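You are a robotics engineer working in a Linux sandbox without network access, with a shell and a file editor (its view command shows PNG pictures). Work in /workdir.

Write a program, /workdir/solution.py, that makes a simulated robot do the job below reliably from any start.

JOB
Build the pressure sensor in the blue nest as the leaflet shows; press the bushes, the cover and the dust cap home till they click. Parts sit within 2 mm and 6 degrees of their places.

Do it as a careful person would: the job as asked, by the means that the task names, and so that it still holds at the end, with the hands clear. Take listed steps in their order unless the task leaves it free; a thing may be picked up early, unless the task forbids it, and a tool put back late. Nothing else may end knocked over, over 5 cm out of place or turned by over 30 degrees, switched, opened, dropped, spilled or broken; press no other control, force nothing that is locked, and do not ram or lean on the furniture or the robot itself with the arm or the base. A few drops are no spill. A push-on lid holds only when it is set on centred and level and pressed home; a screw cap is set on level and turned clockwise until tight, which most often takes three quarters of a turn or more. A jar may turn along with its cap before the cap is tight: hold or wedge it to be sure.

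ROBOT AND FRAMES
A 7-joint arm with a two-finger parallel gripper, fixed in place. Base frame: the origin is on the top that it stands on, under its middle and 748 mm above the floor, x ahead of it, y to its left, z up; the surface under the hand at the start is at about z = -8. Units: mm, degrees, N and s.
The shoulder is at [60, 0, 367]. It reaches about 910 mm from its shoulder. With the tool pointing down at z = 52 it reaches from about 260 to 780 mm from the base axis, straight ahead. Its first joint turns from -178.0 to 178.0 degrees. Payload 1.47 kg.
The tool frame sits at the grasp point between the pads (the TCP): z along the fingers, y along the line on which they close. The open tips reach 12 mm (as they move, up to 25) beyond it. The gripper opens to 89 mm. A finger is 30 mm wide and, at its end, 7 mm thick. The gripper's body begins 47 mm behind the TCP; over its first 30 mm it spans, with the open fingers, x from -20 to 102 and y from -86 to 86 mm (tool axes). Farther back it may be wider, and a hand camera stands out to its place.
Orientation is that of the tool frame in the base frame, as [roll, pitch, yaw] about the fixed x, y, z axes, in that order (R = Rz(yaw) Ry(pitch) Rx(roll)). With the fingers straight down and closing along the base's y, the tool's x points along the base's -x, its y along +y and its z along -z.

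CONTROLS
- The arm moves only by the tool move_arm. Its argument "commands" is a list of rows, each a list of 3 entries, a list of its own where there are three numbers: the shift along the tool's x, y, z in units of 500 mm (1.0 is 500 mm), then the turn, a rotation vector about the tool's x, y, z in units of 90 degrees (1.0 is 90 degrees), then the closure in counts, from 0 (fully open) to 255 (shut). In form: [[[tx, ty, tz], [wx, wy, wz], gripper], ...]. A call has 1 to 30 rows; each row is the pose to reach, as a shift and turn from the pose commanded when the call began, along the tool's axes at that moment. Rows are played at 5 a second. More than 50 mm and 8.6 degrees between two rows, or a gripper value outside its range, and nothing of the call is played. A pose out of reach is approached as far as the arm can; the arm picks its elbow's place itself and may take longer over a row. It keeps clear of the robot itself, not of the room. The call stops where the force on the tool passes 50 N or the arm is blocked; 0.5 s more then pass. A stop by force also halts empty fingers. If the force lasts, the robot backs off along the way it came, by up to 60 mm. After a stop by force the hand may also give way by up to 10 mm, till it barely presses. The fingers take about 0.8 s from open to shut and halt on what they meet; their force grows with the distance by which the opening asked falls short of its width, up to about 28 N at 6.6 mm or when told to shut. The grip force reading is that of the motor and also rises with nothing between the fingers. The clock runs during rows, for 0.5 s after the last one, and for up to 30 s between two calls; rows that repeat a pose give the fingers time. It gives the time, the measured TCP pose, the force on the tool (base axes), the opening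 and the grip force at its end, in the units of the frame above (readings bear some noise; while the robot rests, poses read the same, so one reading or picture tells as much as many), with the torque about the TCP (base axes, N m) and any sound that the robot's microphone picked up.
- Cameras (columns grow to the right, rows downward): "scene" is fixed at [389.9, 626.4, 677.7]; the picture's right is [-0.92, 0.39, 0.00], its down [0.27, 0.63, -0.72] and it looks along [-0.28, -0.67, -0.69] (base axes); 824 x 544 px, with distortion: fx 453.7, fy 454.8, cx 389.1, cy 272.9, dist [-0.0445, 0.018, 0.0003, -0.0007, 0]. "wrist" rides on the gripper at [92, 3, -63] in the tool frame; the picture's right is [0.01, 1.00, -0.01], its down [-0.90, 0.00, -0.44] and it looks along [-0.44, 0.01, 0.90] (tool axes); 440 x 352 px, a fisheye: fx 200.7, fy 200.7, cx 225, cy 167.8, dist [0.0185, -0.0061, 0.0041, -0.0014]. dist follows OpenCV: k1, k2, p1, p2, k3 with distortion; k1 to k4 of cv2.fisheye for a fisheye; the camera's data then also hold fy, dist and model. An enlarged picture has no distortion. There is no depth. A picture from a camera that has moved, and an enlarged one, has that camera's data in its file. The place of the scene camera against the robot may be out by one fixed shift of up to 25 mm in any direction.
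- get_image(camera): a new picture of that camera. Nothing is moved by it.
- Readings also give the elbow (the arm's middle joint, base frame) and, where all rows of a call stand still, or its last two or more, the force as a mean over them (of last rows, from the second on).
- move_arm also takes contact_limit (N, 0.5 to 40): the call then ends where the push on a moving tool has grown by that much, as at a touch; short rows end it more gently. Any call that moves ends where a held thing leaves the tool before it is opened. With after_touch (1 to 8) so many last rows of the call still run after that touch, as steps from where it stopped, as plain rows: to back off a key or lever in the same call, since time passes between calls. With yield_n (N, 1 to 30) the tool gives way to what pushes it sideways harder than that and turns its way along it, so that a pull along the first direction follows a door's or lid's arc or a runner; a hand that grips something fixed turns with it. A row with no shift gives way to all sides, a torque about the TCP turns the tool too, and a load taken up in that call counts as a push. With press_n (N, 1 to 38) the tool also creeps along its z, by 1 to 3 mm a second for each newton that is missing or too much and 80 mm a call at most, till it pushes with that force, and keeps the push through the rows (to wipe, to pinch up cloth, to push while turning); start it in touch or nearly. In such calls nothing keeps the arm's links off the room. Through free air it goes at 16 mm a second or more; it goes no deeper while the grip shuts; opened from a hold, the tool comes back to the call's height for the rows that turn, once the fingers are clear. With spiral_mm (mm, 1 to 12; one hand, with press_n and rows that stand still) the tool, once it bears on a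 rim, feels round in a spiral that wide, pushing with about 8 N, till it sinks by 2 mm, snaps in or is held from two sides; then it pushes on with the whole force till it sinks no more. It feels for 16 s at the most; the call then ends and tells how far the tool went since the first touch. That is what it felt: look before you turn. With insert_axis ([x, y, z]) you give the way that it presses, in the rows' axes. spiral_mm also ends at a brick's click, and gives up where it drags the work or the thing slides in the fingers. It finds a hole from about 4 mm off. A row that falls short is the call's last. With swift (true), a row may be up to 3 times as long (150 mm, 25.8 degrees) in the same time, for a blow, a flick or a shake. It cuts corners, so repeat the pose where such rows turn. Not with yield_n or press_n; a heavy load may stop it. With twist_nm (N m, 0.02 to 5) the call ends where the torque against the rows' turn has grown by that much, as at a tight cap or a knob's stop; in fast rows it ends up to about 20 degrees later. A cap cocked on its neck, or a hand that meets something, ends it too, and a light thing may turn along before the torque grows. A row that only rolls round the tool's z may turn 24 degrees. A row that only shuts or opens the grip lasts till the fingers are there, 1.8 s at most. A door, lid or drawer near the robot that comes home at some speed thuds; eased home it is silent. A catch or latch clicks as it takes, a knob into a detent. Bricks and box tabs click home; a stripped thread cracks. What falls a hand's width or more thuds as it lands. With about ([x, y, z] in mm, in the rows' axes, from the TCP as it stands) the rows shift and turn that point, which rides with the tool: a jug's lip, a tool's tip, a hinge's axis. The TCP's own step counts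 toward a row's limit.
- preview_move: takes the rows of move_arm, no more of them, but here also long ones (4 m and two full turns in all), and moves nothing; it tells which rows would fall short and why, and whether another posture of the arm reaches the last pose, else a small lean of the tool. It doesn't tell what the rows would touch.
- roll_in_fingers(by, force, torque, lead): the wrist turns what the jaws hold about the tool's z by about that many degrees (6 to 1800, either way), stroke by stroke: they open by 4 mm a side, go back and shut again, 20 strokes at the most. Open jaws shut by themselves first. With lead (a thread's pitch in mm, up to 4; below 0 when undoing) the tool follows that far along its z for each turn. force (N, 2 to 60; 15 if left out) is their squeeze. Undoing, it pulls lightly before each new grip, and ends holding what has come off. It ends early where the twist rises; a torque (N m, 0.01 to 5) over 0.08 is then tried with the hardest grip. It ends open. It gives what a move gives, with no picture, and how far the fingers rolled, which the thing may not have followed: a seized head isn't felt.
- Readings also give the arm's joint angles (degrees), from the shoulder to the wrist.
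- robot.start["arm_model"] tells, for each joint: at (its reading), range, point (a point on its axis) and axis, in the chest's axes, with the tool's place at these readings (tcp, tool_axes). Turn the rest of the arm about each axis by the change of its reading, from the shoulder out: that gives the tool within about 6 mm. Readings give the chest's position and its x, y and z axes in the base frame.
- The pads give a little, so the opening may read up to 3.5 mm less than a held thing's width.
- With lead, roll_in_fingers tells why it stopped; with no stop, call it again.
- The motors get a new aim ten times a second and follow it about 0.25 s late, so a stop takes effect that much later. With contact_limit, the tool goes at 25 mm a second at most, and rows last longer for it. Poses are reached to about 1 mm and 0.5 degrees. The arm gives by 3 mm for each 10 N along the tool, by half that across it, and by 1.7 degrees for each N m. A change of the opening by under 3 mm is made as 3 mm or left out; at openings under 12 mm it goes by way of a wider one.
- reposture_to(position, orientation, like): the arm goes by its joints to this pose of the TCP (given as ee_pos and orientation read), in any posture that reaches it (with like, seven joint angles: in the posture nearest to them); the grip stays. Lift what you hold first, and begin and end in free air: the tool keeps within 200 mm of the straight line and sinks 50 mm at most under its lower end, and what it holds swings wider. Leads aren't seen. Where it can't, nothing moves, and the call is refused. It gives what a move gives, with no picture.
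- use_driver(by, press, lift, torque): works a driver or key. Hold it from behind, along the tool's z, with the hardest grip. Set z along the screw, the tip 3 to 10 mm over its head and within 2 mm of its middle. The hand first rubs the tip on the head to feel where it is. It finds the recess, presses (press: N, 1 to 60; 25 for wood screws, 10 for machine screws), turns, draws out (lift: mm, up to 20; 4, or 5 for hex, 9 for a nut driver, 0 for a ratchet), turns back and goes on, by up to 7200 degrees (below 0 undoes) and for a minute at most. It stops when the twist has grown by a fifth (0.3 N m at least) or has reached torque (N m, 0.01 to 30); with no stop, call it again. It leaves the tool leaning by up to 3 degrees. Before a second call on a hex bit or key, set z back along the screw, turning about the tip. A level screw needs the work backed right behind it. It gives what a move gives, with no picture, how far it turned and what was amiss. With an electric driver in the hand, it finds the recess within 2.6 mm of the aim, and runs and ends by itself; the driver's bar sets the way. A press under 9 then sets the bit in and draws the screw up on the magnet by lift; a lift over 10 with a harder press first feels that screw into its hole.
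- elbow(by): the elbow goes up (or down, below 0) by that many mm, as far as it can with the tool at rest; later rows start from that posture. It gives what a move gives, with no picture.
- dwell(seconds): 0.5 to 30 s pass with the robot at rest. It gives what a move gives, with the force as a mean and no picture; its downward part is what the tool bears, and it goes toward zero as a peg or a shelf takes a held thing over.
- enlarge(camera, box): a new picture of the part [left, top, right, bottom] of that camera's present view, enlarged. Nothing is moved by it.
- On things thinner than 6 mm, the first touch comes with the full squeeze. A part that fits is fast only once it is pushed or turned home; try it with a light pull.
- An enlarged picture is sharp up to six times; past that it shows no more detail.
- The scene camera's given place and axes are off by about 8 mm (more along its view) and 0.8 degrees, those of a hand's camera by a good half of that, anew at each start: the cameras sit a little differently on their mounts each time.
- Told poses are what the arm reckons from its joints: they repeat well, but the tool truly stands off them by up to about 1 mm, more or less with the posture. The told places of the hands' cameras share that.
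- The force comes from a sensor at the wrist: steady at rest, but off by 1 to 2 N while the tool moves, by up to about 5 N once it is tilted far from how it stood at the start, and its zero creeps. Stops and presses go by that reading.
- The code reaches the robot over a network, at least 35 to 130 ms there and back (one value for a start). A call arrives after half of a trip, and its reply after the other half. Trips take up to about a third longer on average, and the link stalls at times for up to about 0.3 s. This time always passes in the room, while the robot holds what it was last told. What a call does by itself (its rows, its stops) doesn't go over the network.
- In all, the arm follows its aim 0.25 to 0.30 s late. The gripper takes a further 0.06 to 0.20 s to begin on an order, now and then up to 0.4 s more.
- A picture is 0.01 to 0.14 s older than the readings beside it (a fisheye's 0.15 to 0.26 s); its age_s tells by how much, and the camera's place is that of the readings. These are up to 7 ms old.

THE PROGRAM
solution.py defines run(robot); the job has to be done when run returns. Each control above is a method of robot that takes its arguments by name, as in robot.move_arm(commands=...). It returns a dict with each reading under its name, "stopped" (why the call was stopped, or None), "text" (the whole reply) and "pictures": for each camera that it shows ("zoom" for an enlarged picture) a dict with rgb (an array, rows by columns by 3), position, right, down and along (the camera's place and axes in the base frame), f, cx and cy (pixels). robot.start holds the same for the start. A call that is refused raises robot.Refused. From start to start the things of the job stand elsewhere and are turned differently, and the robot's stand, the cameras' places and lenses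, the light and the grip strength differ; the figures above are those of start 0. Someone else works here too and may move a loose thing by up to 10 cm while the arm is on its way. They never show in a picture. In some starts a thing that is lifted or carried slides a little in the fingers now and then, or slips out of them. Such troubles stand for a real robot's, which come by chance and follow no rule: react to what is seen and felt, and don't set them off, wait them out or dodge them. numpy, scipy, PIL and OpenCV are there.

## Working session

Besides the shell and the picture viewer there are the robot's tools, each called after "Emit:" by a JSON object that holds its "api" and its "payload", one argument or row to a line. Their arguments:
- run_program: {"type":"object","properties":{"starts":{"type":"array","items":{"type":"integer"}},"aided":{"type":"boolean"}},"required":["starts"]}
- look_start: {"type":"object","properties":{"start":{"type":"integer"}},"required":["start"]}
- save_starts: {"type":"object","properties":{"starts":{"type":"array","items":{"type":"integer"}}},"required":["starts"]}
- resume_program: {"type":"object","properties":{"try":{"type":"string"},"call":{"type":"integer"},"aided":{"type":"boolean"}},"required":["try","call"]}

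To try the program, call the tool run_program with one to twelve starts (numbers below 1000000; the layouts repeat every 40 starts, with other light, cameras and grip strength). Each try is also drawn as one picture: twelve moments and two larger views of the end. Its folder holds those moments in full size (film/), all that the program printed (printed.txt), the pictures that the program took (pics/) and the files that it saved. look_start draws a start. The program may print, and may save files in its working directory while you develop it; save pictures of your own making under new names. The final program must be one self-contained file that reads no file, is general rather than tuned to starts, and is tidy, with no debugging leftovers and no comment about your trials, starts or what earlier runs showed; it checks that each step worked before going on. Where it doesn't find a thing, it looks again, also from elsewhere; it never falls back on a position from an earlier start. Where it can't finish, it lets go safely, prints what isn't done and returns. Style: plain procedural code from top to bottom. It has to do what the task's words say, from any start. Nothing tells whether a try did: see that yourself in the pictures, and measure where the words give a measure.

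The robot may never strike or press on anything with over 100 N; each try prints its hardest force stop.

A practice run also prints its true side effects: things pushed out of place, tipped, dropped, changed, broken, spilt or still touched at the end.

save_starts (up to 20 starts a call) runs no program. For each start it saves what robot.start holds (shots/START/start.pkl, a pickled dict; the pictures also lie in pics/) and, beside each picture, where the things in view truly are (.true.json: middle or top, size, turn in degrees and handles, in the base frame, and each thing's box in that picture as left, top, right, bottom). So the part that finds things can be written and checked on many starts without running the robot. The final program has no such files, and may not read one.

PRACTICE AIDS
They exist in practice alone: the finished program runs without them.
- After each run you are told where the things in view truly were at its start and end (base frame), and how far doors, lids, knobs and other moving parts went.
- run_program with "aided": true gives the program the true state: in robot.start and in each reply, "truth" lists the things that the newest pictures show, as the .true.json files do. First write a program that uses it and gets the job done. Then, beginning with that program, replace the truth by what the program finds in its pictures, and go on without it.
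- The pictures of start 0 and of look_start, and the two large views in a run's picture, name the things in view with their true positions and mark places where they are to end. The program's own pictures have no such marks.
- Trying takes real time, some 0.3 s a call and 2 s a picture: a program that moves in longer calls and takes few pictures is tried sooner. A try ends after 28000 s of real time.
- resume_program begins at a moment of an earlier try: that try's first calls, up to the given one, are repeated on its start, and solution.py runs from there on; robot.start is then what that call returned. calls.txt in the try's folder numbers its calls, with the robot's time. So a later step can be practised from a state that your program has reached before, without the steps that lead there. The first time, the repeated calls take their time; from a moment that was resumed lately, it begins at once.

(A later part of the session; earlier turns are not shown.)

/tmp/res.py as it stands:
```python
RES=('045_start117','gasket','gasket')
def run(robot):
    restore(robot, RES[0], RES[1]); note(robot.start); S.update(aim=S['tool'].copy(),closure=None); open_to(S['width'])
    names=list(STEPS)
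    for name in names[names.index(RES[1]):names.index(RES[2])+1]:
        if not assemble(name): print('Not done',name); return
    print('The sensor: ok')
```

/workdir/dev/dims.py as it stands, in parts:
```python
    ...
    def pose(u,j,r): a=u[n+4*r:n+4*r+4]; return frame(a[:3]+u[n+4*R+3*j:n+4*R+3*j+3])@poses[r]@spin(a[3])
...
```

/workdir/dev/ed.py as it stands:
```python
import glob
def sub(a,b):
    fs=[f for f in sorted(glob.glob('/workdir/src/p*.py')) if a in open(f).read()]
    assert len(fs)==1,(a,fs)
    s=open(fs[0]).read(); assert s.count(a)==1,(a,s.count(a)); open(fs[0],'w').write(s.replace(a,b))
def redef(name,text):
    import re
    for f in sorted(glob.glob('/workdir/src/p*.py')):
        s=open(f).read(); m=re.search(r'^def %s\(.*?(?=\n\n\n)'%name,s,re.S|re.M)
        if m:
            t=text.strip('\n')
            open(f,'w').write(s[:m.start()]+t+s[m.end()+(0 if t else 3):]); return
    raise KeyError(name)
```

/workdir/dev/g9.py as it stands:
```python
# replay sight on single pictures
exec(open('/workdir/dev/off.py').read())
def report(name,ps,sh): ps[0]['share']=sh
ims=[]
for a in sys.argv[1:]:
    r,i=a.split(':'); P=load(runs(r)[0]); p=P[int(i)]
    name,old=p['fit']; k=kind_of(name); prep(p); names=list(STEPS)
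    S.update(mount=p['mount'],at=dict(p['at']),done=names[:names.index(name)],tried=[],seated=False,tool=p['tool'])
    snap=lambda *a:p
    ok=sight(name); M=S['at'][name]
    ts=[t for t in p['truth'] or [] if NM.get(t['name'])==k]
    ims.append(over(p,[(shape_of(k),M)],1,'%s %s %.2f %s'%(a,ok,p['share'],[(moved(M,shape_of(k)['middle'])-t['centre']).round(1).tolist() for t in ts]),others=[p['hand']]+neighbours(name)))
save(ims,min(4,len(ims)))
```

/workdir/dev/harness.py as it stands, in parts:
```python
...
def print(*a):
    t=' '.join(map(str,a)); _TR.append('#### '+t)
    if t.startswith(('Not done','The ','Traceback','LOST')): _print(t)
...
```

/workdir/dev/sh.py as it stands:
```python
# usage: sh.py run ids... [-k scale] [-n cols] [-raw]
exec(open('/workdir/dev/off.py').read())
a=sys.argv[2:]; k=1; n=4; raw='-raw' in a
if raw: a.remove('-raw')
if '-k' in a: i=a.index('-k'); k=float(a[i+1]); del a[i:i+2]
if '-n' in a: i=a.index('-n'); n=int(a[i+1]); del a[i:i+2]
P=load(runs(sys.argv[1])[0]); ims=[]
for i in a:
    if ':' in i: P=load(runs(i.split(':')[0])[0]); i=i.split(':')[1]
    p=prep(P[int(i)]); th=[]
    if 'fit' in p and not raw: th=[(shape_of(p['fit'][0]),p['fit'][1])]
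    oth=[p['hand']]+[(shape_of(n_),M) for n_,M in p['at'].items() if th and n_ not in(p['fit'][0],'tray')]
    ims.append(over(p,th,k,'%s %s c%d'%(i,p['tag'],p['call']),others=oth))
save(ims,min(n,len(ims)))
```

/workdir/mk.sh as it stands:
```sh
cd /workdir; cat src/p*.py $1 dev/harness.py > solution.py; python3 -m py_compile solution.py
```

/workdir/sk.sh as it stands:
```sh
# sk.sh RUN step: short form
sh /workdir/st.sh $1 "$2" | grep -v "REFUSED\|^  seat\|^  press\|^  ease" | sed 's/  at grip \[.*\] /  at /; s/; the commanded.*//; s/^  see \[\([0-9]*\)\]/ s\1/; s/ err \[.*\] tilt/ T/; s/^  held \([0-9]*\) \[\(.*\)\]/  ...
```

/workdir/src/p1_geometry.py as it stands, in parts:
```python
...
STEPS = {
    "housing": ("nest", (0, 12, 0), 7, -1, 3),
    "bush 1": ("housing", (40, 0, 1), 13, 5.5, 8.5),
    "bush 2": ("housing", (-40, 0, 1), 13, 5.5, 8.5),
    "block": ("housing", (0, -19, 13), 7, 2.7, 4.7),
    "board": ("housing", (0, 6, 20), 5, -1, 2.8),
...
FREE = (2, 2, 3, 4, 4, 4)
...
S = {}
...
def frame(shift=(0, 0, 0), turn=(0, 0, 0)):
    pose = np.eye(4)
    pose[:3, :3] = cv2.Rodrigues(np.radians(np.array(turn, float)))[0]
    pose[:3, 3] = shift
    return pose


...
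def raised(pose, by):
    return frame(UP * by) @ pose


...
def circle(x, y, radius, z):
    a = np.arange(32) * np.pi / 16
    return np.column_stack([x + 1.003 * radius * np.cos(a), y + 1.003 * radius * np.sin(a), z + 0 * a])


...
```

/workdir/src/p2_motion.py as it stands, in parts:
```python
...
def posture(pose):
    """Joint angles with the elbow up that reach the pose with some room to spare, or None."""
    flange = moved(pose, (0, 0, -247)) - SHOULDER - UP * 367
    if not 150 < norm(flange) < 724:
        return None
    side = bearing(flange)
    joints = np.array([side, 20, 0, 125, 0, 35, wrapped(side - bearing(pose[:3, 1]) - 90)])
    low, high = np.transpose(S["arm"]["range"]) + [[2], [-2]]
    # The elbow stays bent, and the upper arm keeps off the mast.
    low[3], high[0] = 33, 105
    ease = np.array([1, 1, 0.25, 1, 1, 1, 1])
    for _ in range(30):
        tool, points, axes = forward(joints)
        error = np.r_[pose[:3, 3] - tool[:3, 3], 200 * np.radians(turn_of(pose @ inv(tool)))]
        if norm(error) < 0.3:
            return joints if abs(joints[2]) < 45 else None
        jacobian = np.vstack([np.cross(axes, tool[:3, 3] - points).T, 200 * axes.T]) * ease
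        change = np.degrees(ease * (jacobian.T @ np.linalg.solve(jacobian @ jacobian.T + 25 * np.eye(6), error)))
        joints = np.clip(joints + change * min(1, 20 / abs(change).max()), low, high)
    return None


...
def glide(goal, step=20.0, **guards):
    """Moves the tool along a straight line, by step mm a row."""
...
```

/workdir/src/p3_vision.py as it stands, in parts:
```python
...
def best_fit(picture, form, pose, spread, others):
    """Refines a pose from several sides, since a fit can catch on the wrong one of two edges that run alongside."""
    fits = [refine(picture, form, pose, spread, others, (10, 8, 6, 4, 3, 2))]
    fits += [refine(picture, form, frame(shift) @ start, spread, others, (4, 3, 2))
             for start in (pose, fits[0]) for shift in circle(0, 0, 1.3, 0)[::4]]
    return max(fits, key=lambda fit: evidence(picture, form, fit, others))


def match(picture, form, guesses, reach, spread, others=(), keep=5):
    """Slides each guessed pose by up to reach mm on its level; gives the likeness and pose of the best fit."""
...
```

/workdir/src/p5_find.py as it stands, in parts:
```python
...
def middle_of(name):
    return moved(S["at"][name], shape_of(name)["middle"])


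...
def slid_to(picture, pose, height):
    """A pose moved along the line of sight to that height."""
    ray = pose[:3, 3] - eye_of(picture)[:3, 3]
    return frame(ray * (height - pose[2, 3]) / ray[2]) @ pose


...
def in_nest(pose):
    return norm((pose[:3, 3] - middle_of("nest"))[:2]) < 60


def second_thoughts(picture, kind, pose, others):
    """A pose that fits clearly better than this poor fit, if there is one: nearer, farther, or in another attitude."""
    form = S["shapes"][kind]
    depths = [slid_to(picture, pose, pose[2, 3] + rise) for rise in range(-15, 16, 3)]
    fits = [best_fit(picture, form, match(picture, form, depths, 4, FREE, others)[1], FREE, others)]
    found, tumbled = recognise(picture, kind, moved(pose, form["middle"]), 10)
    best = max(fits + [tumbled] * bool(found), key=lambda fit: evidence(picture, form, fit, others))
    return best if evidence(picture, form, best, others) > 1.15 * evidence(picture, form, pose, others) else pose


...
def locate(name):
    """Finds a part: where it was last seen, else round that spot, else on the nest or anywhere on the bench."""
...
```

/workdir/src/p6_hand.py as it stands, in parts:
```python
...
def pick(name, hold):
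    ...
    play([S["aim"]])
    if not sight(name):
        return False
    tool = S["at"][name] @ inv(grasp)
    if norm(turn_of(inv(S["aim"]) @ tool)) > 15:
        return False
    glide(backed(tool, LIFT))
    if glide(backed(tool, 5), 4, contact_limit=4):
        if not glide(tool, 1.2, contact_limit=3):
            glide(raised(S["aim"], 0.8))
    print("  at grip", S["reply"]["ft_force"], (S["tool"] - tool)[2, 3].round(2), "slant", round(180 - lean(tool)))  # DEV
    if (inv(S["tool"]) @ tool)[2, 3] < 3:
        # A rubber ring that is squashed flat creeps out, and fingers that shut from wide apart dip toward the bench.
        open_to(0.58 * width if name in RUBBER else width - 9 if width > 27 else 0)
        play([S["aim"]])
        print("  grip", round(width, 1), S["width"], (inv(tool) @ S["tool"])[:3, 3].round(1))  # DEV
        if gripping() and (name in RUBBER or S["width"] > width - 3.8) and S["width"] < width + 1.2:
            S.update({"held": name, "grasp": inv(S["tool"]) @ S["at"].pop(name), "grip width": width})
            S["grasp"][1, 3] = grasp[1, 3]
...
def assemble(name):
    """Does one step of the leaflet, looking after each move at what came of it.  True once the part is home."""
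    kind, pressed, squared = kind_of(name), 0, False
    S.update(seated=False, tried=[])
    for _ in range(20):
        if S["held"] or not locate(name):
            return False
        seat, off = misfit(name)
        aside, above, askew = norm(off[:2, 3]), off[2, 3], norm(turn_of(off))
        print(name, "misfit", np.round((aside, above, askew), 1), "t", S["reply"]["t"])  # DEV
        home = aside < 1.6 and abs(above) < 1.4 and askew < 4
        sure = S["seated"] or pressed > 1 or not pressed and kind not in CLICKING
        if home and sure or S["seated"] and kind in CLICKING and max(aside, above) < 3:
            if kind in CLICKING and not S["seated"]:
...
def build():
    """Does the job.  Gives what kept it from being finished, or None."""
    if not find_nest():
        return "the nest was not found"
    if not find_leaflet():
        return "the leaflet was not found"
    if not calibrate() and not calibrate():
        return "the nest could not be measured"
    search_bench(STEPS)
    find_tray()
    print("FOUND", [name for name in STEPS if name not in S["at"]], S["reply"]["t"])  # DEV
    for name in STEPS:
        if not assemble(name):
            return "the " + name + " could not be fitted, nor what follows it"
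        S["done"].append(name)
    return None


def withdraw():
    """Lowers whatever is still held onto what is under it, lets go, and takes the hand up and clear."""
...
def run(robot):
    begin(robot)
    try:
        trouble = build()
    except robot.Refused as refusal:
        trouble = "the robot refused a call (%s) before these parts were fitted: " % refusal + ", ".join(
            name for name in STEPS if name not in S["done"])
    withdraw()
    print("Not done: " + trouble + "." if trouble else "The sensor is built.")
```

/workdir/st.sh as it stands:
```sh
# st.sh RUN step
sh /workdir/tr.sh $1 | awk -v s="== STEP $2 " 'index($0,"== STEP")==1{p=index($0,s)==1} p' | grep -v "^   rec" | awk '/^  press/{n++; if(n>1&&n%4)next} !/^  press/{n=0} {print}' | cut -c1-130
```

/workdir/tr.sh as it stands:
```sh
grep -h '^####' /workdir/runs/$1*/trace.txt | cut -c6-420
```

```bash
cd /workdir && cat > /tmp/e1.py <<'EOF'
exec(open('/workdir/dev/ed.py').read())
sub("""        if not glide(tool, 1.2, contact_limit=3):
            glide(raised(S["aim"], 0.8))
""","""        if not glide(tool, 1.2, contact_limit=3) and width > 6:
            glide(raised(S["aim"], 0.8))
""")
sub("""    depths = [slid_to(picture, pose, pose[2, 3] + rise) for rise in range(-15, 16, 3)]
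    fits = [best_fit(picture, form, match(picture, form, depths, 4, FREE, others)[1], FREE, others)]
""","""    fits = []
    for tilt in [(0, 0, 0)] + list(circle(0, 0, 11, 0)[::8]) * in_nest(pose):
        depths = [slid_to(picture, pose @ frame(turn=tilt), pose[2, 3] + rise) for rise in range(-15, 16, 3)]
        fits.append(best_fit(picture, form, match(picture, form, depths, 4, FREE, others)[1], FREE, others))
""")
sub("""    return norm((pose[:3, 3] - middle_of("nest"))[:2]) < 60""","""    return bool(norm((pose[:3, 3] - middle_of("nest"))[:2]) < 60)""")
EOF
python3 /tmp/e1.py && time python3 dev/g9.py 049:10 049:17 049:19 049:21 049:25 049:39 049:62 049:13
```

```text
   rec 10 gasket [(0, 0.59, 393), (14, 0.64, 565), (28, 0.27, -22), (58, 0.45, 48)]
   rec 17 gasket [(1, 0.48, 338), (9, 0.51, 420), (27, 0.52, 213), (61, 0.42, 109)]
   rec 19 gasket [(1, 0.23, -103), (15, 0.42, 126), (37, 0.37, 110), (51, 0.26, -84)]
   rec 21 gasket [(1, 0.42, 143), (14, 0.62, 539), (28, 0.49, 191), (60, 0.44, 119)]
   rec 39 gasket [(0, 0.63, 569), (10, 0.56, 525), (37, 0.4, 95), (57, 0.33, -7)]
   rec 62 gasket [(0, 0.72, 740), (8, 0.57, 609), (32, 0.77, 686), (57, 0.5, 363)]
   rec 13 gasket [(0, 0.62, 415), (14, 0.63, 522), (35, 0.39, 105), (61, 0.32, -56)]
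real	1m24.598s
user	1m21.357s
sys	0m0.357s
```

View /workdir/view/s.png

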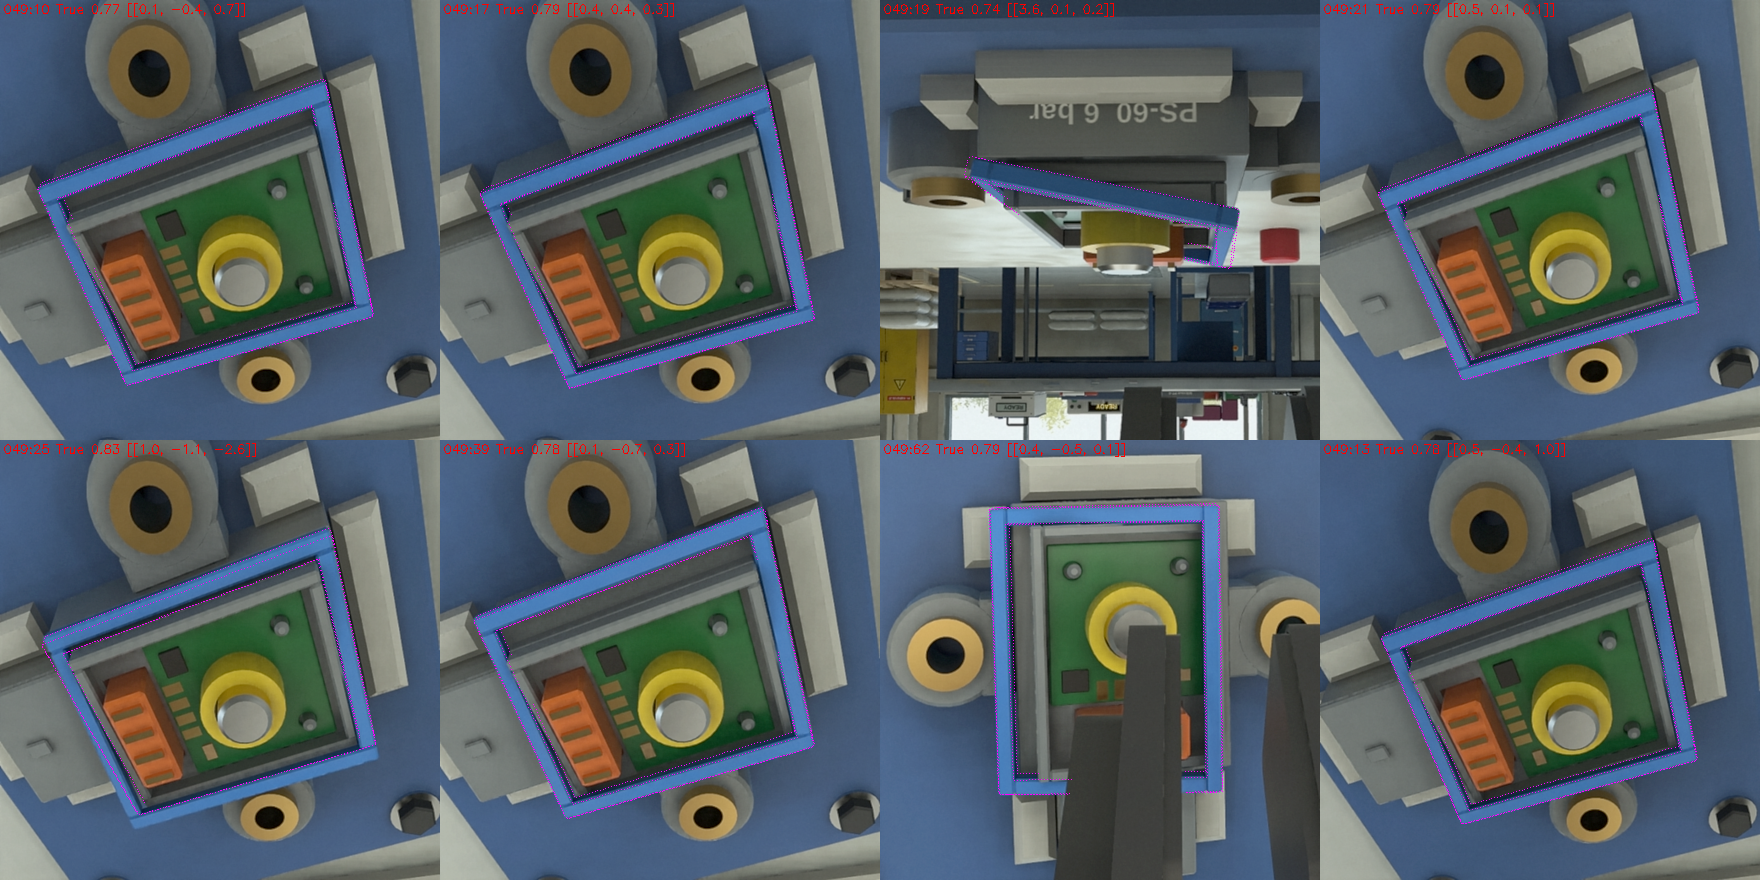

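```bash
cd /workdir && grep -n "width > 6" src/p6_hand.py && grep -n "for tilt in \[(0, 0, 0)\]" src/p5_find.py && cat dev/res.py && cat dev/sum.py && cat dev/tumble.py
```

```text
201:        if not glide(tool, 1.2, contact_limit=3) and width > 6:
209:    for tilt in [(0, 0, 0)] + list(circle(0, 0, 11, 0)[::8]) * in_nest(pose):
def run(robot):
    restore(robot, RES[0], RES[1]); note(robot.start); S.update(aim=S['tool'].copy(),closure=None); open_to(S['width'])
    names=list(STEPS)
    for name in names[names.index(RES[1]):names.index(RES[2])+1]:
        if not assemble(name): print('Not done',name); return
    print('The sensor: ok')
# per-run anomalies
exec(open('/workdir/dev/off.py').read())
import re
for r in runs(*sys.argv[1:]):
    T=open(r+'/trace.txt').read(); out=[]
    parts=re.split(r'#### == STEP ',T)
    if 'REFUSED' in parts[0]: out.append('survey refused%d'%parts[0].count('REFUSED'))
    m=re.search(r'FOUND (\[.*\])',parts[0])
    if not m or m.group(1)!='[]': out.append('unfound '+(m.group(1) if m else '?'))
    m=re.findall(r'TRAY (\S+)',parts[0])
    if not m or float(m[-1])<.55: out.append('tray %s'%m)
    m=re.findall(r'TOUCH (\S+)',parts[0])
    if len(m)!=1 or abs(float(m[0]))>1.2: out.append('touch %s'%m)
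    for s in parts[1:]:
        name=s.split(' call')[0]; o=[]
        mis=[np.array(x.split(),float) for x in re.findall(r'misfit \[(.*?)\]',s)]
        for key,lim in (('at grip',1),('  down',1),('spiral \\[',0),('LOST',0),('REFUSED',0),('passed its limit',0),('  ease',2 if name=='seal' else 1),('blocked',0),('short',0),('thud',0)):
            n=len(re.findall(r'^#### .*'+key,s,re.M))
            if n>lim: o.append(key.strip(' \\[')+str(n))
        if kind_of(name) in CLICKING and 'snap' not in s: o.append('NOCLICK')
        if mis and (mis[-1][0]>1.0 or abs(mis[-1][1])>1.0 or mis[-1][2]>2.5): o.append('end%s'%mis[-1])
        F=[float(x) for x in re.findall(r'####   press .*, (\S+)\] ',s)]
        if F and max(F)>36: o.append('F%.0f'%max(F))
        lo=[float(x) for x in re.findall(r'####   (?:held|seat) .* (\S+)$',s,re.M)]
        if lo and min(lo)<.5: o.append('like%.2f'%min(lo))
        if o: out.append(name+':'+','.join(o))
    P=load(r); last={}
    for p in P:
        for t in p['truth'] or []:
            if t['name'] in NM: last[NM[t['name']]]=(t,[h for h in p['truth'] if h['name']=='open housing'])
    tr=''
    for n,(t,h) in last.items():
        if n in('block','board','ring','gasket','seal') and h:
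            H=frame(h[0]['centre'],(0,0,h[0]['yaw']))@frame(-shape_of('housing')['middle'])
            seat={'ring':(0,6,21.6),'seal':(0,0,42.6)}.get(n,STEPS[n][1])
            e=moved(inv(H),t['centre'])-np.multiply(seat,S['scale'])-shape_of(n)['middle']
            if norm(e)>1.1 or t['tilt']%180>2 and t['tilt']<178: tr+=' %s%s/%s'%(n,e.round(1),t['tilt'])
    print(r[14:],'L%d'%(int(r.split('start')[1])%40),'OK' if 'is built' in T else 'FAIL',' | '.join(out),'TRUE'+tr if tr else '')


_asm=assemble
def assemble(name):
    rng=np.random.default_rng(int(S['scale']*1e5)+len(S['done']))
    chain={'bush 1':[80],'bush 2':[80,180],'block':[[90],[90,180]][rng.integers(2)],'ring':[90],'cap':[[90],[90,180]][rng.integers(2)],'cover':[90],'board':[100]}.get(name,[])
    for angle in chain:
        S.update(tried=[],seated=False)
        for _ in range(4):
            if not locate(name): return False
            if lean(S['at'][name])>angle-20: break
            import itertools as it
            ways=list(it.islice(ways_down(name,[angle]),8)) or list(it.islice(ways_down(name,[round(lean(S['at'][name]),-1)]),10))
            if not ways: break
            hold,place=ways[rng.integers(len(ways))]
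            if pick(name,hold): set_down(place)
    if chain: print('The TUMBLED',name,round(lean(S['at'][name])) if name in S['at'] else None,'call',_W.n,S['reply']['t'])
    return _asm(name)
```

```bash
cd /workdir && cat > /tmp/e2.py <<'EOF'
exec(open('/workdir/dev/ed.py').read())
sub("""    for _ in range(20):
        if S["held"] or not locate(name):""","""    for _ in range(30):
        if S["held"] or not locate(name):""")
sub("""            return "the " + name + " could not be fitted, nor what follows it"
""","""            return "the " + name + " could not be fitted"
""")
sub("""    except robot.Refused as refusal:
        trouble = "the robot refused a call (%s) before these parts were fitted: " % refusal + ", ".join(
            name for name in STEPS if name not in S["done"])
    withdraw()
    print("Not done: " + trouble + "." if trouble else "The sensor is built.")""",
"""    except Exception as error:
        print(_tb.format_exc())  # DEV
        trouble = "the work was broken off by " + repr(error)
    withdraw()
    if trouble:
        print("Not done: %s. Still to be fitted: %s." % (trouble, ", ".join(list(STEPS)[len(S["done"]):])))
    else:
        print("The sensor is built.")""")
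EOF
python3 /tmp/e2.py && sh mk.sh && (python3 dev/d4.py 0 20 > /tmp/d4a.txt 2>&1 & python3 dev/d4.py 20 40 > /tmp/d4b.txt 2>&1; wait; cat /tmp/d4a.txt /tmp/d4b.txt | awk 'NF>1')
```

```text
Still running in the background as job /tmp/bash_jobs.1000/0dcc8925331d (pid 11220).
```

```bash
cat /tmp/bash_jobs.1000/0dcc8925331d/stdout /tmp/bash_jobs.1000/0dcc8925331d/stderr; wc -l /tmp/d4a.txt /tmp/d4b.txt
```

```text
0  | bush 2 (9s) tilted 10
2  | board (10s) tilted 20
3  | bush 2 (10s) tilted 10
5  | bush 1 (12s) tilted 20 | cover tilted 10
6  | housing tilted 10 | bush 2 tilted 10
7  | cap (46s) (w20 40>32 c5 f0 L8)
8  | block (9s) (w10 20>20 c3 f0 L0) | gasket tilted 10
11  | cover (11s) tilted 20
12  | bush 1 tilted 10 | cap (17s) tilted 20
13  | block tilted 20
14  | bush 2 (11s) tilted 20 | cap (9s) tilted 10
15  | cover (19s) tilted 20
16  | cap tilted 10
17  | bush 1 tilted 10 | bush 2 tilted 20 | block tilted 20
18  | board tilted 10
19  | housing tilted 10 | bush 1 tilted 10
20  | housing tilted 20 | ring tilted 20 | seal (15s) tilted 10 | cap (29s) (w20 30>22 c7 f0 L8)
21  | gasket tilted 20 | cover (20s) tilted 10
23  | cap (9s) tilted 10
25  | bush 2 tilted 20 | board tilted 10 | cap (26s) (w20 30>22 c30 f0 L8)
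26  | bush 1 (22s) (w16 30>30 c8 f0 L0) | seal (20s) tilted 10
27  | bush 1 tilted 20
28  | cover (11s) tilted 10
29  | bush 1 tilted 20
31  | bush 2 tilted 10
32  | housing tilted 10 | gasket tilted 20 | seal (10s) tilted 10
33  | housing tilted 10
34  | cover (15s) tilted 20 | cap (18s) tilted 20
35  | board (31s) (w12 30>17 c3 f0 L13)
36  | gasket tilted 20 | cap (42s) (w20 30>22 c4 f0 L8)
37  | housing tilted 20 | cover (11s) tilted 20
  20 /tmp/d4a.txt
  20 /tmp/d4b.txt
  40 total
```

Emit:
{"api": "run_program", "payload": {
  "starts": [158,159,160,161,162,163,164,166,167,169,191,197],
  "aided": true
}}

```text
start 158: the program ran to its end; ended at 843 s after 512 calls; force stops 0; side effects: none; picture: runs/051_start158/film.png
truly, at the start (base frame, mm): open housing middle [292.0, 366.0, 4.0], turned -150.0 degrees; contact block middle [435.0, 317.0, 1.0], turned 137.0 degrees; circuit board middle [496.0, 422.0, -1.0], turned 95.0 degrees; gel ring middle [625.0, 209.0, 11.0], turned 11.0 degrees; cover gasket middle [683.0, 294.0, 9.0], turned -177.0 degrees; stem seal middle [673.0, 218.0, 9.0], turned 172.0 degrees; stem cover middle [120.0, 256.0, 15.0], turned -145.0 degrees; flanged bush middle [435.0, 79.0, 1.0], turned 52.0 degrees; flanged bush middle [628.0, 74.0, 1.0], turned -29.0 degrees; dust cap middle [488.0, 50.0, 0.0], turned 53.0 degrees; kitting board middle [616.0, 249.0, 1.0], turned 11.0 degrees; leaflet middle [445.0, 568.0, 125.0], turned -2.0 degrees
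truly, at the end (base frame, mm): open housing middle [352.0, 223.0, 16.0], turned -3.0 degrees; cover gasket middle [353.0, 235.0, 22.0], turned 177.0 degrees; stem seal middle [352.0, 235.0, 48.0], turned -175.0 degrees; stem cover middle [353.0, 235.0, 46.0], turned 178.0 degrees; flanged bush middle [314.0, 237.0, 13.0], turned 27.0 degrees; flanged bush middle [392.0, 233.0, 13.0], turned -41.0 degrees; dust cap middle [353.0, 235.0, 64.0], turned 96.0 degrees; kitting board middle [616.0, 253.0, 1.0], turned 12.0 degrees; leaflet middle [445.0, 568.0, 125.0], turned -2.0 degrees
The sensor is built.
real 1753 cpu 220

start 159: the program ran to its end; ended at 984 s after 598 calls; force stops 0; side effects: none; picture: runs/051_start159/film.png
truly, at the start (base frame, mm): open housing middle [250.0, -130.0, 11.0], turned -37.0 degrees; contact block middle [410.0, -363.0, 8.0], turned 96.0 degrees; circuit board middle [218.0, -441.0, 6.0], turned -127.0 degrees; gel ring middle [377.0, -533.0, 18.0], turned -125.0 degrees; cover gasket middle [390.0, -636.0, 16.0], turned 54.0 degrees; stem seal middle [348.0, -574.0, 16.0], turned 52.0 degrees; stem cover middle [409.0, 25.0, 22.0], turned 100.0 degrees; flanged bush middle [445.0, -378.0, 7.0], turned 136.0 degrees; flanged bush middle [239.0, -558.0, 7.0], turned -20.0 degrees; dust cap middle [160.0, -629.0, 7.0], turned 36.0 degrees
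truly, at the end (base frame, mm): open housing middle [282.0, -288.0, 23.0], turned -84.0 degrees; cover gasket middle [294.0, -286.0, 29.0], turned -84.0 degrees; stem seal middle [294.0, -286.0, 55.0], turned 49.0 degrees; stem cover middle [294.0, -287.0, 54.0], turned 96.0 degrees; flanged bush middle [290.0, -247.0, 20.0], turned 118.0 degrees; flanged bush middle [299.0, -326.0, 20.0], turned -107.0 degrees; dust cap middle [294.0, -287.0, 72.0], turned 56.0 degrees; leaflet middle [616.0, -181.0, 131.0], turned -83.0 degrees; kitting board middle [412.0, -555.0, 8.0], turned -125.0 degrees
The sensor is built.
real 1943 cpu 267

start 160: the program ran to its end; ended at 836 s after 526 calls; force stops 0; side effects: none; picture: runs/051_start160/film.png
truly, at the start (base frame, mm): open housing middle [117.0, 282.0, 5.0], turned 3.0 degrees; contact block middle [437.0, 53.0, 2.0], turned 15.0 degrees; circuit board middle [377.0, 358.0, 0.0], turned 43.0 degrees; gel ring middle [576.0, 177.0, 12.0], turned 4.0 degrees; cover gasket middle [652.0, 261.0, 10.0], turned 3.0 degrees; stem seal middle [630.0, 181.0, 10.0], turned -179.0 degrees; stem cover middle [62.0, 382.0, 17.0], turned -80.0 degrees; flanged bush middle [615.0, 126.0, 1.0], turned -106.0 degrees; flanged bush middle [257.0, 72.0, 1.0], turned -156.0 degrees; dust cap middle [627.0, 59.0, 1.0], turned -141.0 degrees; kitting board middle [571.0, 222.0, 2.0], turned 4.0 degrees
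truly, at the end (base frame, mm): open housing middle [290.0, 218.0, 18.0], turned -2.0 degrees; cover gasket middle [291.0, 232.0, 24.0], turned -2.0 degrees; stem seal middle [291.0, 232.0, 53.0], turned -151.0 degrees; stem cover middle [291.0, 232.0, 51.0], turned 178.0 degrees; flanged bush middle [334.0, 230.0, 15.0], turned -112.0 degrees; flanged bush middle [248.0, 234.0, 15.0], turned -173.0 degrees; dust cap middle [291.0, 232.0, 71.0], turned -97.0 degrees; kitting board middle [571.0, 222.0, 2.0], turned 4.0 degrees; leaflet middle [191.0, 583.0, 125.0], turned -11.0 degrees
The sensor is built.
real 1699 cpu 236

start 161: the program ran to its end; ended at 898 s after 580 calls; force stops 0; side effects: none; picture: runs/051_start161/film.png
truly, at the start (base frame, mm): open housing middle [294.0, 65.0, 7.0], turned 129.0 degrees; contact block middle [393.0, -218.0, 4.0], turned 110.0 degrees; circuit board middle [643.0, -92.0, 2.0], turned -101.0 degrees; gel ring middle [596.0, -314.0, 14.0], turned -41.0 degrees; cover gasket middle [707.0, -306.0, 12.0], turned -36.0 degrees; stem seal middle [636.0, -349.0, 12.0], turned 136.0 degrees; stem cover middle [219.0, 225.0, 19.0], turned 176.0 degrees; flanged bush middle [598.0, 5.0, 3.0], turned 36.0 degrees; flanged bush middle [480.0, 25.0, 3.0], turned 39.0 degrees; dust cap middle [605.0, -386.0, 3.0], turned -75.0 degrees; leaflet middle [684.0, 108.0, 127.0], turned -50.0 degrees; kitting board middle [624.0, -278.0, 4.0], turned -41.0 degrees
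truly, at the end (base frame, mm): open housing middle [436.0, -95.0, 20.0], turned -48.0 degrees; cover gasket middle [446.0, -85.0, 26.0], turned 132.0 degrees; stem seal middle [446.0, -85.0, 55.0], turned 149.0 degrees; stem cover middle [446.0, -85.0, 53.0], turned 132.0 degrees; flanged bush middle [475.0, -117.0, 17.0], turned 111.0 degrees; flanged bush middle [418.0, -54.0, 17.0], turned -9.0 degrees; dust cap middle [446.0, -85.0, 72.0], turned -137.0 degrees; leaflet middle [684.0, 108.0, 127.0], turned -50.0 degrees; kitting board middle [624.0, -279.0, 4.0], turned -41.0 degrees
The sensor is built.
real 1780 cpu 220

start 162: the program ran to its end; ended at 866 s after 528 calls; force stops 0; side effects: none; picture: runs/051_start162/film.png
truly, at the start (base frame, mm): open housing middle [253.0, 123.0, 7.0], turned 142.0 degrees; contact block middle [376.0, 357.0, 3.0], turned -164.0 degrees; circuit board middle [755.0, 319.0, 1.0], turned 167.0 degrees; gel ring middle [565.0, 207.0, 14.0], turned 2.0 degrees; cover gasket middle [644.0, 280.0, 11.0], turned -161.0 degrees; stem seal middle [616.0, 209.0, 11.0], turned 8.0 degrees; stem cover middle [162.0, 357.0, 18.0], turned 10.0 degrees; flanged bush middle [349.0, 76.0, 3.0], turned -177.0 degrees; flanged bush middle [634.0, 102.0, 3.0], turned 147.0 degrees; dust cap middle [386.0, 165.0, 2.0], turned 31.0 degrees; kitting board middle [561.0, 251.0, 3.0], turned 2.0 degrees
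truly, at the end (base frame, mm): open housing middle [290.0, 250.0, 19.0], turned -1.0 degrees; cover gasket middle [290.0, 264.0, 25.0], turned 179.0 degrees; stem seal middle [291.0, 264.0, 53.0], turned 37.0 degrees; stem cover middle [290.0, 263.0, 51.0], turned -1.0 degrees; flanged bush middle [249.0, 264.0, 16.0], turned 166.0 degrees; flanged bush middle [332.0, 263.0, 16.0], turned 131.0 degrees; dust cap middle [290.0, 263.0, 70.0], turned 107.0 degrees; leaflet middle [385.0, 574.0, 127.0], turned 0.0 degrees; kitting board middle [561.0, 251.0, 3.0], turned 2.0 degrees
The sensor is built.
real 1778 cpu 234

start 163: the program ran to its end; ended at 976 s after 553 calls; force stops 0; side effects: none; picture: runs/051_start163/film.png
truly, at the start (base frame, mm): open housing middle [333.0, 357.0, 6.0], turned 43.0 degrees; contact block middle [451.0, 376.0, 3.0], turned 143.0 degrees; circuit board middle [561.0, 387.0, 1.0], turned 166.0 degrees; gel ring middle [572.0, 209.0, 13.0], turned -7.0 degrees; cover gasket middle [667.0, 273.0, 11.0], turned -19.0 degrees; stem seal middle [624.0, 202.0, 11.0], turned -5.0 degrees; stem cover middle [171.0, 224.0, 17.0], turned -96.0 degrees; flanged bush middle [621.0, 35.0, 2.0], turned -76.0 degrees; flanged bush middle [792.0, 189.0, 2.0], turned -27.0 degrees; dust cap middle [561.0, 53.0, 1.0], turned -175.0 degrees; leaflet middle [355.0, 583.0, 126.0], turned -10.0 degrees
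truly, at the end (base frame, mm): open housing middle [334.0, 240.0, 19.0], turned -1.0 degrees; cover gasket middle [334.0, 253.0, 25.0], turned -1.0 degrees; stem seal middle [334.0, 254.0, 53.0], turned 26.0 degrees; stem cover middle [334.0, 253.0, 52.0], turned -1.0 degrees; flanged bush middle [377.0, 253.0, 16.0], turned -71.0 degrees; flanged bush middle [292.0, 254.0, 16.0], turned -38.0 degrees; dust cap middle [334.0, 253.0, 71.0], turned -129.0 degrees; kitting board middle [575.0, 253.0, 2.0], turned -7.0 degrees; leaflet middle [355.0, 583.0, 126.0], turned -10.0 degrees
The sensor is built.
real 1894 cpu 264

start 164: the program ran to its end; ended at 1339 s after 712 calls; force stops 0; side effects: none; picture: runs/051_start164/film.png
truly, at the start (base frame, mm): open housing middle [76.0, 306.0, 10.0], turned 87.0 degrees; contact block middle [155.0, 433.0, 7.0], turned 37.0 degrees; circuit board middle [482.0, 118.0, 5.0], turned -115.0 degrees; gel ring middle [562.0, 290.0, 17.0], turned -2.0 degrees; cover gasket middle [645.0, 359.0, 15.0], turned -8.0 degrees; stem seal middle [613.0, 288.0, 15.0], turned 175.0 degrees; stem cover middle [47.0, 430.0, 21.0], turned -107.0 degrees; flanged bush middle [134.0, 374.0, 6.0], turned -152.0 degrees; flanged bush middle [284.0, 418.0, 6.0], turned -70.0 degrees; dust cap middle [357.0, 361.0, 5.0], turned 18.0 degrees; kitting board middle [561.0, 333.0, 6.0], turned -2.0 degrees
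truly, at the end (base frame, mm): open housing middle [251.0, 274.0, 22.0], turned 0.0 degrees; contact block middle [252.0, 267.0, 32.0], turned 180.0 degrees; circuit board middle [357.0, 255.0, 5.0], turned -85.0 degrees; gel ring middle [562.0, 290.0, 17.0], turned -2.0 degrees; cover gasket middle [645.0, 359.0, 15.0], turned -8.0 degrees; stem seal middle [613.0, 288.0, 15.0], turned 175.0 degrees; stem cover middle [47.0, 430.0, 21.0], turned -107.0 degrees; flanged bush middle [210.0, 287.0, 19.0], turned 128.0 degrees; flanged bush middle [293.0, 287.0, 19.0], turned -96.0 degrees; dust cap middle [357.0, 361.0, 5.0], turned 18.0 degrees; kitting board middle [561.0, 333.0, 6.0], turned -2.0 degrees
LOST board 0.0 [332. 262.  60.]
Not done: the board could not be fitted. Still to be fitted: board, ring, gasket, cover, seal, cap.
real 2175 cpu 472

start 166: the program ran to its end; ended at 1091 s after 580 calls; force stops 0; side effects: none; picture: runs/051_start166/film.png
truly, at the start (base frame, mm): open housing middle [182.0, 114.0, 4.0], turned 14.0 degrees; contact block middle [658.0, 106.0, 0.0], turned 107.0 degrees; circuit board middle [567.0, 77.0, -2.0], turned 91.0 degrees; gel ring middle [606.0, 301.0, 10.0], turned -19.0 degrees; cover gasket middle [712.0, 348.0, 8.0], turned 167.0 degrees; stem seal middle [655.0, 283.0, 8.0], turned 173.0 degrees; stem cover middle [85.0, 349.0, 15.0], turned -137.0 degrees; flanged bush middle [202.0, 270.0, -1.0], turned 69.0 degrees; flanged bush middle [768.0, 221.0, -1.0], turned 131.0 degrees; dust cap middle [568.0, 325.0, 7.0], turned 13.0 degrees; leaflet middle [319.0, 607.0, 123.0], turned 3.0 degrees; kitting board middle [618.0, 343.0, 0.0], turned -19.0 degrees
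truly, at the end (base frame, mm): open housing middle [356.0, 231.0, 16.0], turned 4.0 degrees; cover gasket middle [356.0, 245.0, 22.0], turned 4.0 degrees; stem seal middle [355.0, 244.0, 51.0], turned 175.0 degrees; stem cover middle [355.0, 245.0, 49.0], turned -176.0 degrees; flanged bush middle [313.0, 242.0, 13.0], turned 17.0 degrees; flanged bush middle [397.0, 247.0, 13.0], turned 116.0 degrees; dust cap middle [355.0, 245.0, 68.0], turned 16.0 degrees; kitting board middle [618.0, 343.0, 0.0], turned -19.0 degrees; leaflet middle [319.0, 607.0, 123.0], turned 3.0 degrees
The sensor is built.
real 2360 cpu 463

start 167: the program ran to its end; ended at 854 s after 536 calls; force stops 0; side effects: none; picture: runs/051_start167/film.png
truly, at the start (base frame, mm): open housing middle [267.0, 420.0, 12.0], turned -98.0 degrees; contact block middle [409.0, 395.0, 9.0], turned -98.0 degrees; circuit board middle [693.0, 141.0, 7.0], turned 33.0 degrees; gel ring middle [597.0, 245.0, 19.0], turned -5.0 degrees; cover gasket middle [679.0, 314.0, 17.0], turned 13.0 degrees; stem seal middle [647.0, 240.0, 17.0], turned 155.0 degrees; stem cover middle [190.0, 244.0, 23.0], turned -100.0 degrees; flanged bush middle [607.0, 385.0, 8.0], turned 120.0 degrees; flanged bush middle [665.0, 18.0, 8.0], turned 26.0 degrees; dust cap middle [768.0, 436.0, 8.0], turned 7.0 degrees; leaflet middle [407.0, 604.0, 132.0], turned 3.0 degrees
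truly, at the end (base frame, mm): open housing middle [355.0, 253.0, 24.0], turned -2.0 degrees; cover gasket middle [355.0, 265.0, 30.0], turned -2.0 degrees; stem seal middle [355.0, 266.0, 57.0], turned -178.0 degrees; stem cover middle [355.0, 266.0, 55.0], turned 178.0 degrees; flanged bush middle [315.0, 267.0, 22.0], turned 92.0 degrees; flanged bush middle [396.0, 264.0, 22.0], turned 17.0 degrees; dust cap middle [355.0, 266.0, 74.0], turned 7.0 degrees; kitting board middle [599.0, 287.0, 9.0], turned -5.0 degrees; leaflet middle [407.0, 604.0, 132.0], turned 3.0 degrees
The sensor is built.
real 1768 cpu 271

start 169: the program ran to its end; ended at 851 s after 520 calls; force stops 0; side effects: none; picture: runs/051_start169/film.png
truly, at the start (base frame, mm): open housing middle [232.0, 213.0, 3.0], turned 2.0 degrees; contact block middle [349.0, 108.0, 0.0], turned 121.0 degrees; circuit board middle [432.0, 40.0, -2.0], turned 75.0 degrees; gel ring middle [534.0, -252.0, 9.0], turned -33.0 degrees; cover gasket middle [633.0, -239.0, 7.0], turned -41.0 degrees; stem seal middle [573.0, -277.0, 7.0], turned -46.0 degrees; stem cover middle [38.0, 287.0, 13.0], turned -142.0 degrees; flanged bush middle [404.0, -67.0, 0.0], turned -146.0 degrees; flanged bush middle [301.0, -249.0, 0.0], turned 162.0 degrees; dust cap middle [610.0, -44.0, -1.0], turned 40.0 degrees; leaflet middle [605.0, 236.0, 124.0], turned -40.0 degrees
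truly, at the end (base frame, mm): open housing middle [318.0, -6.0, 14.0], turned -42.0 degrees; cover gasket middle [326.0, 3.0, 20.0], turned -42.0 degrees; stem seal middle [325.0, 3.0, 44.0], turned -12.0 degrees; stem cover middle [326.0, 3.0, 43.0], turned 138.0 degrees; flanged bush middle [298.0, 28.0, 12.0], turned -170.0 degrees; flanged bush middle [353.0, -22.0, 12.0], turned 164.0 degrees; dust cap middle [326.0, 3.0, 59.0], turned 45.0 degrees; leaflet middle [605.0, 236.0, 124.0], turned -40.0 degrees; kitting board middle [556.0, -217.0, 0.0], turned -33.0 degrees
The sensor is built.
real 1747 cpu 222

start 191: the program ran to its end; ended at 842 s after 509 calls; force stops 0; side effects: none; picture: runs/051_start191/film.png
truly, at the start (base frame, mm): open housing middle [133.0, 322.0, 4.0], turned -90.0 degrees; contact block middle [539.0, 418.0, 1.0], turned 154.0 degrees; circuit board middle [236.0, 360.0, -1.0], turned 12.0 degrees; gel ring middle [566.0, 245.0, 11.0], turned -5.0 degrees; cover gasket middle [659.0, 318.0, 9.0], turned -6.0 degrees; stem seal middle [620.0, 242.0, 9.0], turned -35.0 degrees; stem cover middle [23.0, 349.0, 16.0], turned -11.0 degrees; flanged bush middle [513.0, 300.0, 9.0], turned -86.0 degrees; flanged bush middle [765.0, 214.0, 0.0], turned 55.0 degrees; dust cap middle [468.0, 77.0, -1.0], turned -38.0 degrees; leaflet middle [357.0, 579.0, 124.0], turned 7.0 degrees; kitting board middle [568.0, 290.0, 1.0], turned -5.0 degrees
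truly, at the end (base frame, mm): open housing middle [318.0, 252.0, 17.0], turned 5.0 degrees; cover gasket middle [317.0, 266.0, 23.0], turned 5.0 degrees; stem seal middle [317.0, 265.0, 52.0], turned -15.0 degrees; stem cover middle [317.0, 266.0, 50.0], turned 5.0 degrees; flanged bush middle [274.0, 262.0, 14.0], turned -105.0 degrees; flanged bush middle [360.0, 270.0, 14.0], turned 45.0 degrees; dust cap middle [317.0, 266.0, 69.0], turned -2.0 degrees; kitting board middle [568.0, 290.0, 1.0], turned -5.0 degrees; leaflet middle [357.0, 579.0, 124.0], turned 7.0 degrees
The sensor is built.
real 1726 cpu 222

start 197: the program ran to its end; ended at 855 s after 533 calls; force stops 0; side effects: none; picture: runs/051_start197/film.png
truly, at the start (base frame, mm): open housing middle [137.0, 773.0, 4.0], turned 14.0 degrees; contact block middle [19.0, 448.0, 1.0], turned -41.0 degrees; circuit board middle [345.0, 394.0, -1.0], turned 141.0 degrees; gel ring middle [172.0, 365.0, 10.0], turned -94.0 degrees; cover gasket middle [236.0, 285.0, 9.0], turned -92.0 degrees; stem seal middle [169.0, 317.0, 9.0], turned 67.0 degrees; stem cover middle [246.0, 760.0, 14.0], turned -108.0 degrees; flanged bush middle [85.0, 499.0, 0.0], turned -8.0 degrees; flanged bush middle [271.0, 455.0, 8.0], turned -175.0 degrees; dust cap middle [-24.0, 496.0, 0.0], turned 99.0 degrees; kitting board middle [213.0, 364.0, 1.0], turned -94.0 degrees
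truly, at the end (base frame, mm): open housing middle [185.0, 575.0, 16.0], turned -84.0 degrees; cover gasket middle [198.0, 576.0, 21.0], turned -84.0 degrees; stem seal middle [198.0, 576.0, 47.0], turned 74.0 degrees; stem cover middle [198.0, 576.0, 45.0], turned -84.0 degrees; flanged bush middle [194.0, 614.0, 13.0], turned -12.0 degrees; flanged bush middle [202.0, 537.0, 13.0], turned -138.0 degrees; dust cap middle [198.0, 576.0, 63.0], turned 75.0 degrees; kitting board middle [216.0, 363.0, 1.0], turned -93.0 degrees; leaflet middle [537.0, 652.0, 125.0], turned -75.0 degrees
The sensor is built.
real 1811 cpu 222
```

```bash
cd /workdir && python3 dev/sum.py 051; sh sk.sh 051_start164 board | cut -c1-330 | head -14
```

```text
051_start160 L0 OK housing:at grip2 | block:spiral1 
051_start161 L1 OK touch ['-2.66'] | gasket:ease4 TRUE ring[-1.  -0.5  0. ]/0
051_start162 L2 OK survey refused5 | block:spiral1 TRUE seal[0.8 0.6 0.9]/0
051_start163 L3 OK block:spiral1 | ring:down4 | cap:spiral1 
051_start164 L4 FAIL survey refused5 | board:at grip24,LOST1,end[112.3 -32.2 179.7] TRUE block[ 1.  -0.8  0. ]/0 board[106.  -38.5 -32.2]/0 ring[311.   -3.5 -18.5]/0 gasket[394.   71.6 -12.6]/0 seal[362.    0.6 -40. ]/0
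051_start166 L6 OK board:end[ 0.3 -1.1  0.7] TRUE seal[-0.1 -0.6  1.2]/1
051_start167 L7 OK cap:at grip2 TRUE block[-0.8 -1.   0.2]/0 board[-0.6 -1.2  0.1]/0 ring[-0.6 -1.2  0.8]/0 gasket[-0.4 -1.1  0.4]/0
051_start169 L9 OK survey refused5 | seal:end[ 1.1 -0.2  0.1] TRUE seal[-0.8 -0.6  0.4]/0
051_start191 L31 OK  
051_start197 L37 OK bush 2:spiral1 TRUE board[ 1.   0.7 -0.3]/0 ring[ 1.   0.7 -0.6]/0
051_start158 L38 OK touch ['-1.59'] | bush 1:spiral1 | cap:end[0.5 1.1 0.4] TRUE board[-0.9 -0.6  0.6]/0 ring[-0.9 -1.6  0.2]/0 seal[-0.6 -0.7  0.7]/0
051_start159 L39 OK bush 1:at grip3,down2,like0.26 | bush 2:spiral1 | gasket:end[ 0.3 -0.1  3.3] TRUE gasket[-0.7 -0.8  0.5]/0 seal[-0.7 -0.8 -0.1]/0
== STEP board call 211; s55 0.92 lean 0.0 T 0
M [289.3 -33.2 115.2] t 347.6; s56 0.9 lean 0.0 T 0; at -0.39 slant 0; grip 12.3 12.4; ! 226 [327.4, 267.5, 91.1] the held thing left the tool;LOST board 0.0 [332. 262. 60.]; s57 0.14 lean 0.2 T 0; s58 0.99 lean 173.7 T 0
M [110.7 -26.6 176.5] t 390.6; s59 0.83 lean 177.8 T 0; s61 0.99 lean 0.1 T 0; s62 1.0 lean 179.8 T 0
M [111.3 -32.1 179.9] t 419.4; s63 0.99 lean 179.8 T 0; at 2.0 slant 0; grip 35.9 26.9; s65 0.99 lean 0.0 T 0; s66 0.99 lean 179.8 T 0
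M [110.3 -31.9 179.9] t 458.4; s67 0.96 lean 178.4 T 0; at 2.46 slant 2; grip 35.9 27.5; s69 1.0 lean 0.1 T 0; s70 0.98 lean 179.8 T 0
M [112.4 -32.2 179.9] t 492.7; s71 0.99 lean 179.7 T 0; at 2.04 slant 0; grip 35.9 27.3; s73 0.99 lean 0.1 T 0; s74 0.97 lean 179.8 T 0
M [111.6 -32.2 179.9] t 531.8; s75 0.88 lean 175.1 T 0; s77 0.99 lean 0.1 T 0; s78 0.99 lean 178.2 T 0
M [111.8 -31.5 178.3] t 553.2; s79 1.0 lean 179.8 T 0; s81 0.99 lean 0.1 T 0; s82 0.96 lean 179.7 T 0
M [111.9 -32.1 179.9] t 579.0; s83 0.97 lean 178.8 T 0; at 1.7 slant 1; grip 35.9 27.3; s85 0.99 lean 0.1 T 0; s86 0.99 lean 179.8 T 0
M [112.8 -32.2 179.9] t 613.2; s87 0.99 lean 179.7 T 0; at 1.57 slant 0; grip 35.9 27.5; s89 0.99 lean 0.1 T 0; s90 0.99 lean 179.8 T 0
M [111.7 -31.8 179.9] t 651.8; s91 0.97 lean 179.8 T 0; at 2.32 slant 0; grip 35.9 27.5; s93 1.0 lean 0.1 T 0; s94 0.97 lean 179.8 T 0
M [111.6 -32.2 179.9] t 686.3; s95 0.99 lean 179.8 T 0; at 2.14 slant 0; grip 35.9 27.5; s97 0.99 lean 0.1 T 0; s98 0.97 lean 179.9 T 0
M [111.3 -31.8 180. ] t 723.6; s99 0.96 lean 179.7 T 0; at 2.38 slant 0; grip 35.9 27.5; s101 1.0 lean 0.1 T 0; s102 0.97 lean 179.8 T 0
M [112. -32.1 179.9] t 757.0; s103 0.99 lean 179.9 T 0; at 1.61 slant 0; grip 35.9 27.9; s105 0.99 lean 0.1 T 0; s106 0.97 lean 179.8 T 0
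```

```bash
cd /workdir && sh tr.sh 051_start164 | sed -n '/STEP board/,$p' | head -24 | cut -c1-200; python3 dev/sh.py 051_start164 57 58 59 61 62 63 -n 3
```

```text
== STEP board call 211
  see [55] 0.92 lean 0.0 err [-0.5  0.1 -0.8] tilt 0
board misfit [289.3 -33.2 115.2] t 347.6
  see [56] 0.9 lean 0.0 err [-0.4 -0.2 -0.5] tilt 0
  at grip [0.3, 0.0, 0.3] -0.39 slant 0
  grip 12.3 12.4 [0.4 0.1 0.3]
   ! 226 [327.4, 267.5, 91.1] the held thing left the tool; the commanded pose is now the measured one None
LOST board 0.0 [332. 262.  60.]
   rec 57 board [(0, 0.09, -191), (139, 0.35, 23), (178, 0.33, 12), (20, 0.14, -144), (39, 0.2, -109), (67, 0.49, 128)]
  see [57] 0.14 lean 0.2 err [-20.5  13.4  11.6] tilt 0
   rec 58 board [(0, 0.17, -151), (136, 0.65, 143), (174, 0.99, 223)]
  see [58] 0.99 lean 173.7 err [ 0.3  1.4 -9.1] tilt 0
board misfit [110.7 -26.6 176.5] t 390.6
  see [59] 0.83 lean 177.8 err [ -4.2  -0.9 -16.6] tilt 0
   rec 61 cap [(0, 0.99, 195), (92, 0.34, 6), (180, 0.58, 82)]
  see [61] 0.99 lean 0.1 err [-0.7 -0.5  0.4] tilt 0
  see [62] 1.0 lean 179.8 err [  0.   -1.  -14.7] tilt 0
board misfit [111.3 -32.1 179.9] t 419.4
  see [63] 0.99 lean 179.8 err [  0.3   0.4 -14.3] tilt 0
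  at grip [-0.1, -0.1, 0.2] 2.0 slant 0
  grip 35.9 26.9 [-1.   0.5 -3.8]
   rec 65 cap [(0, 0.99, 194), (91, 0.35, 7), (180, 0.58, 83)]
  see [65] 0.99 lean 0.0 err [-0.7 -0.2  0.5] tilt 0
  see [66] 0.99 lean 179.8 err [ -0.3  -0.2 -14.5] tilt 0
```

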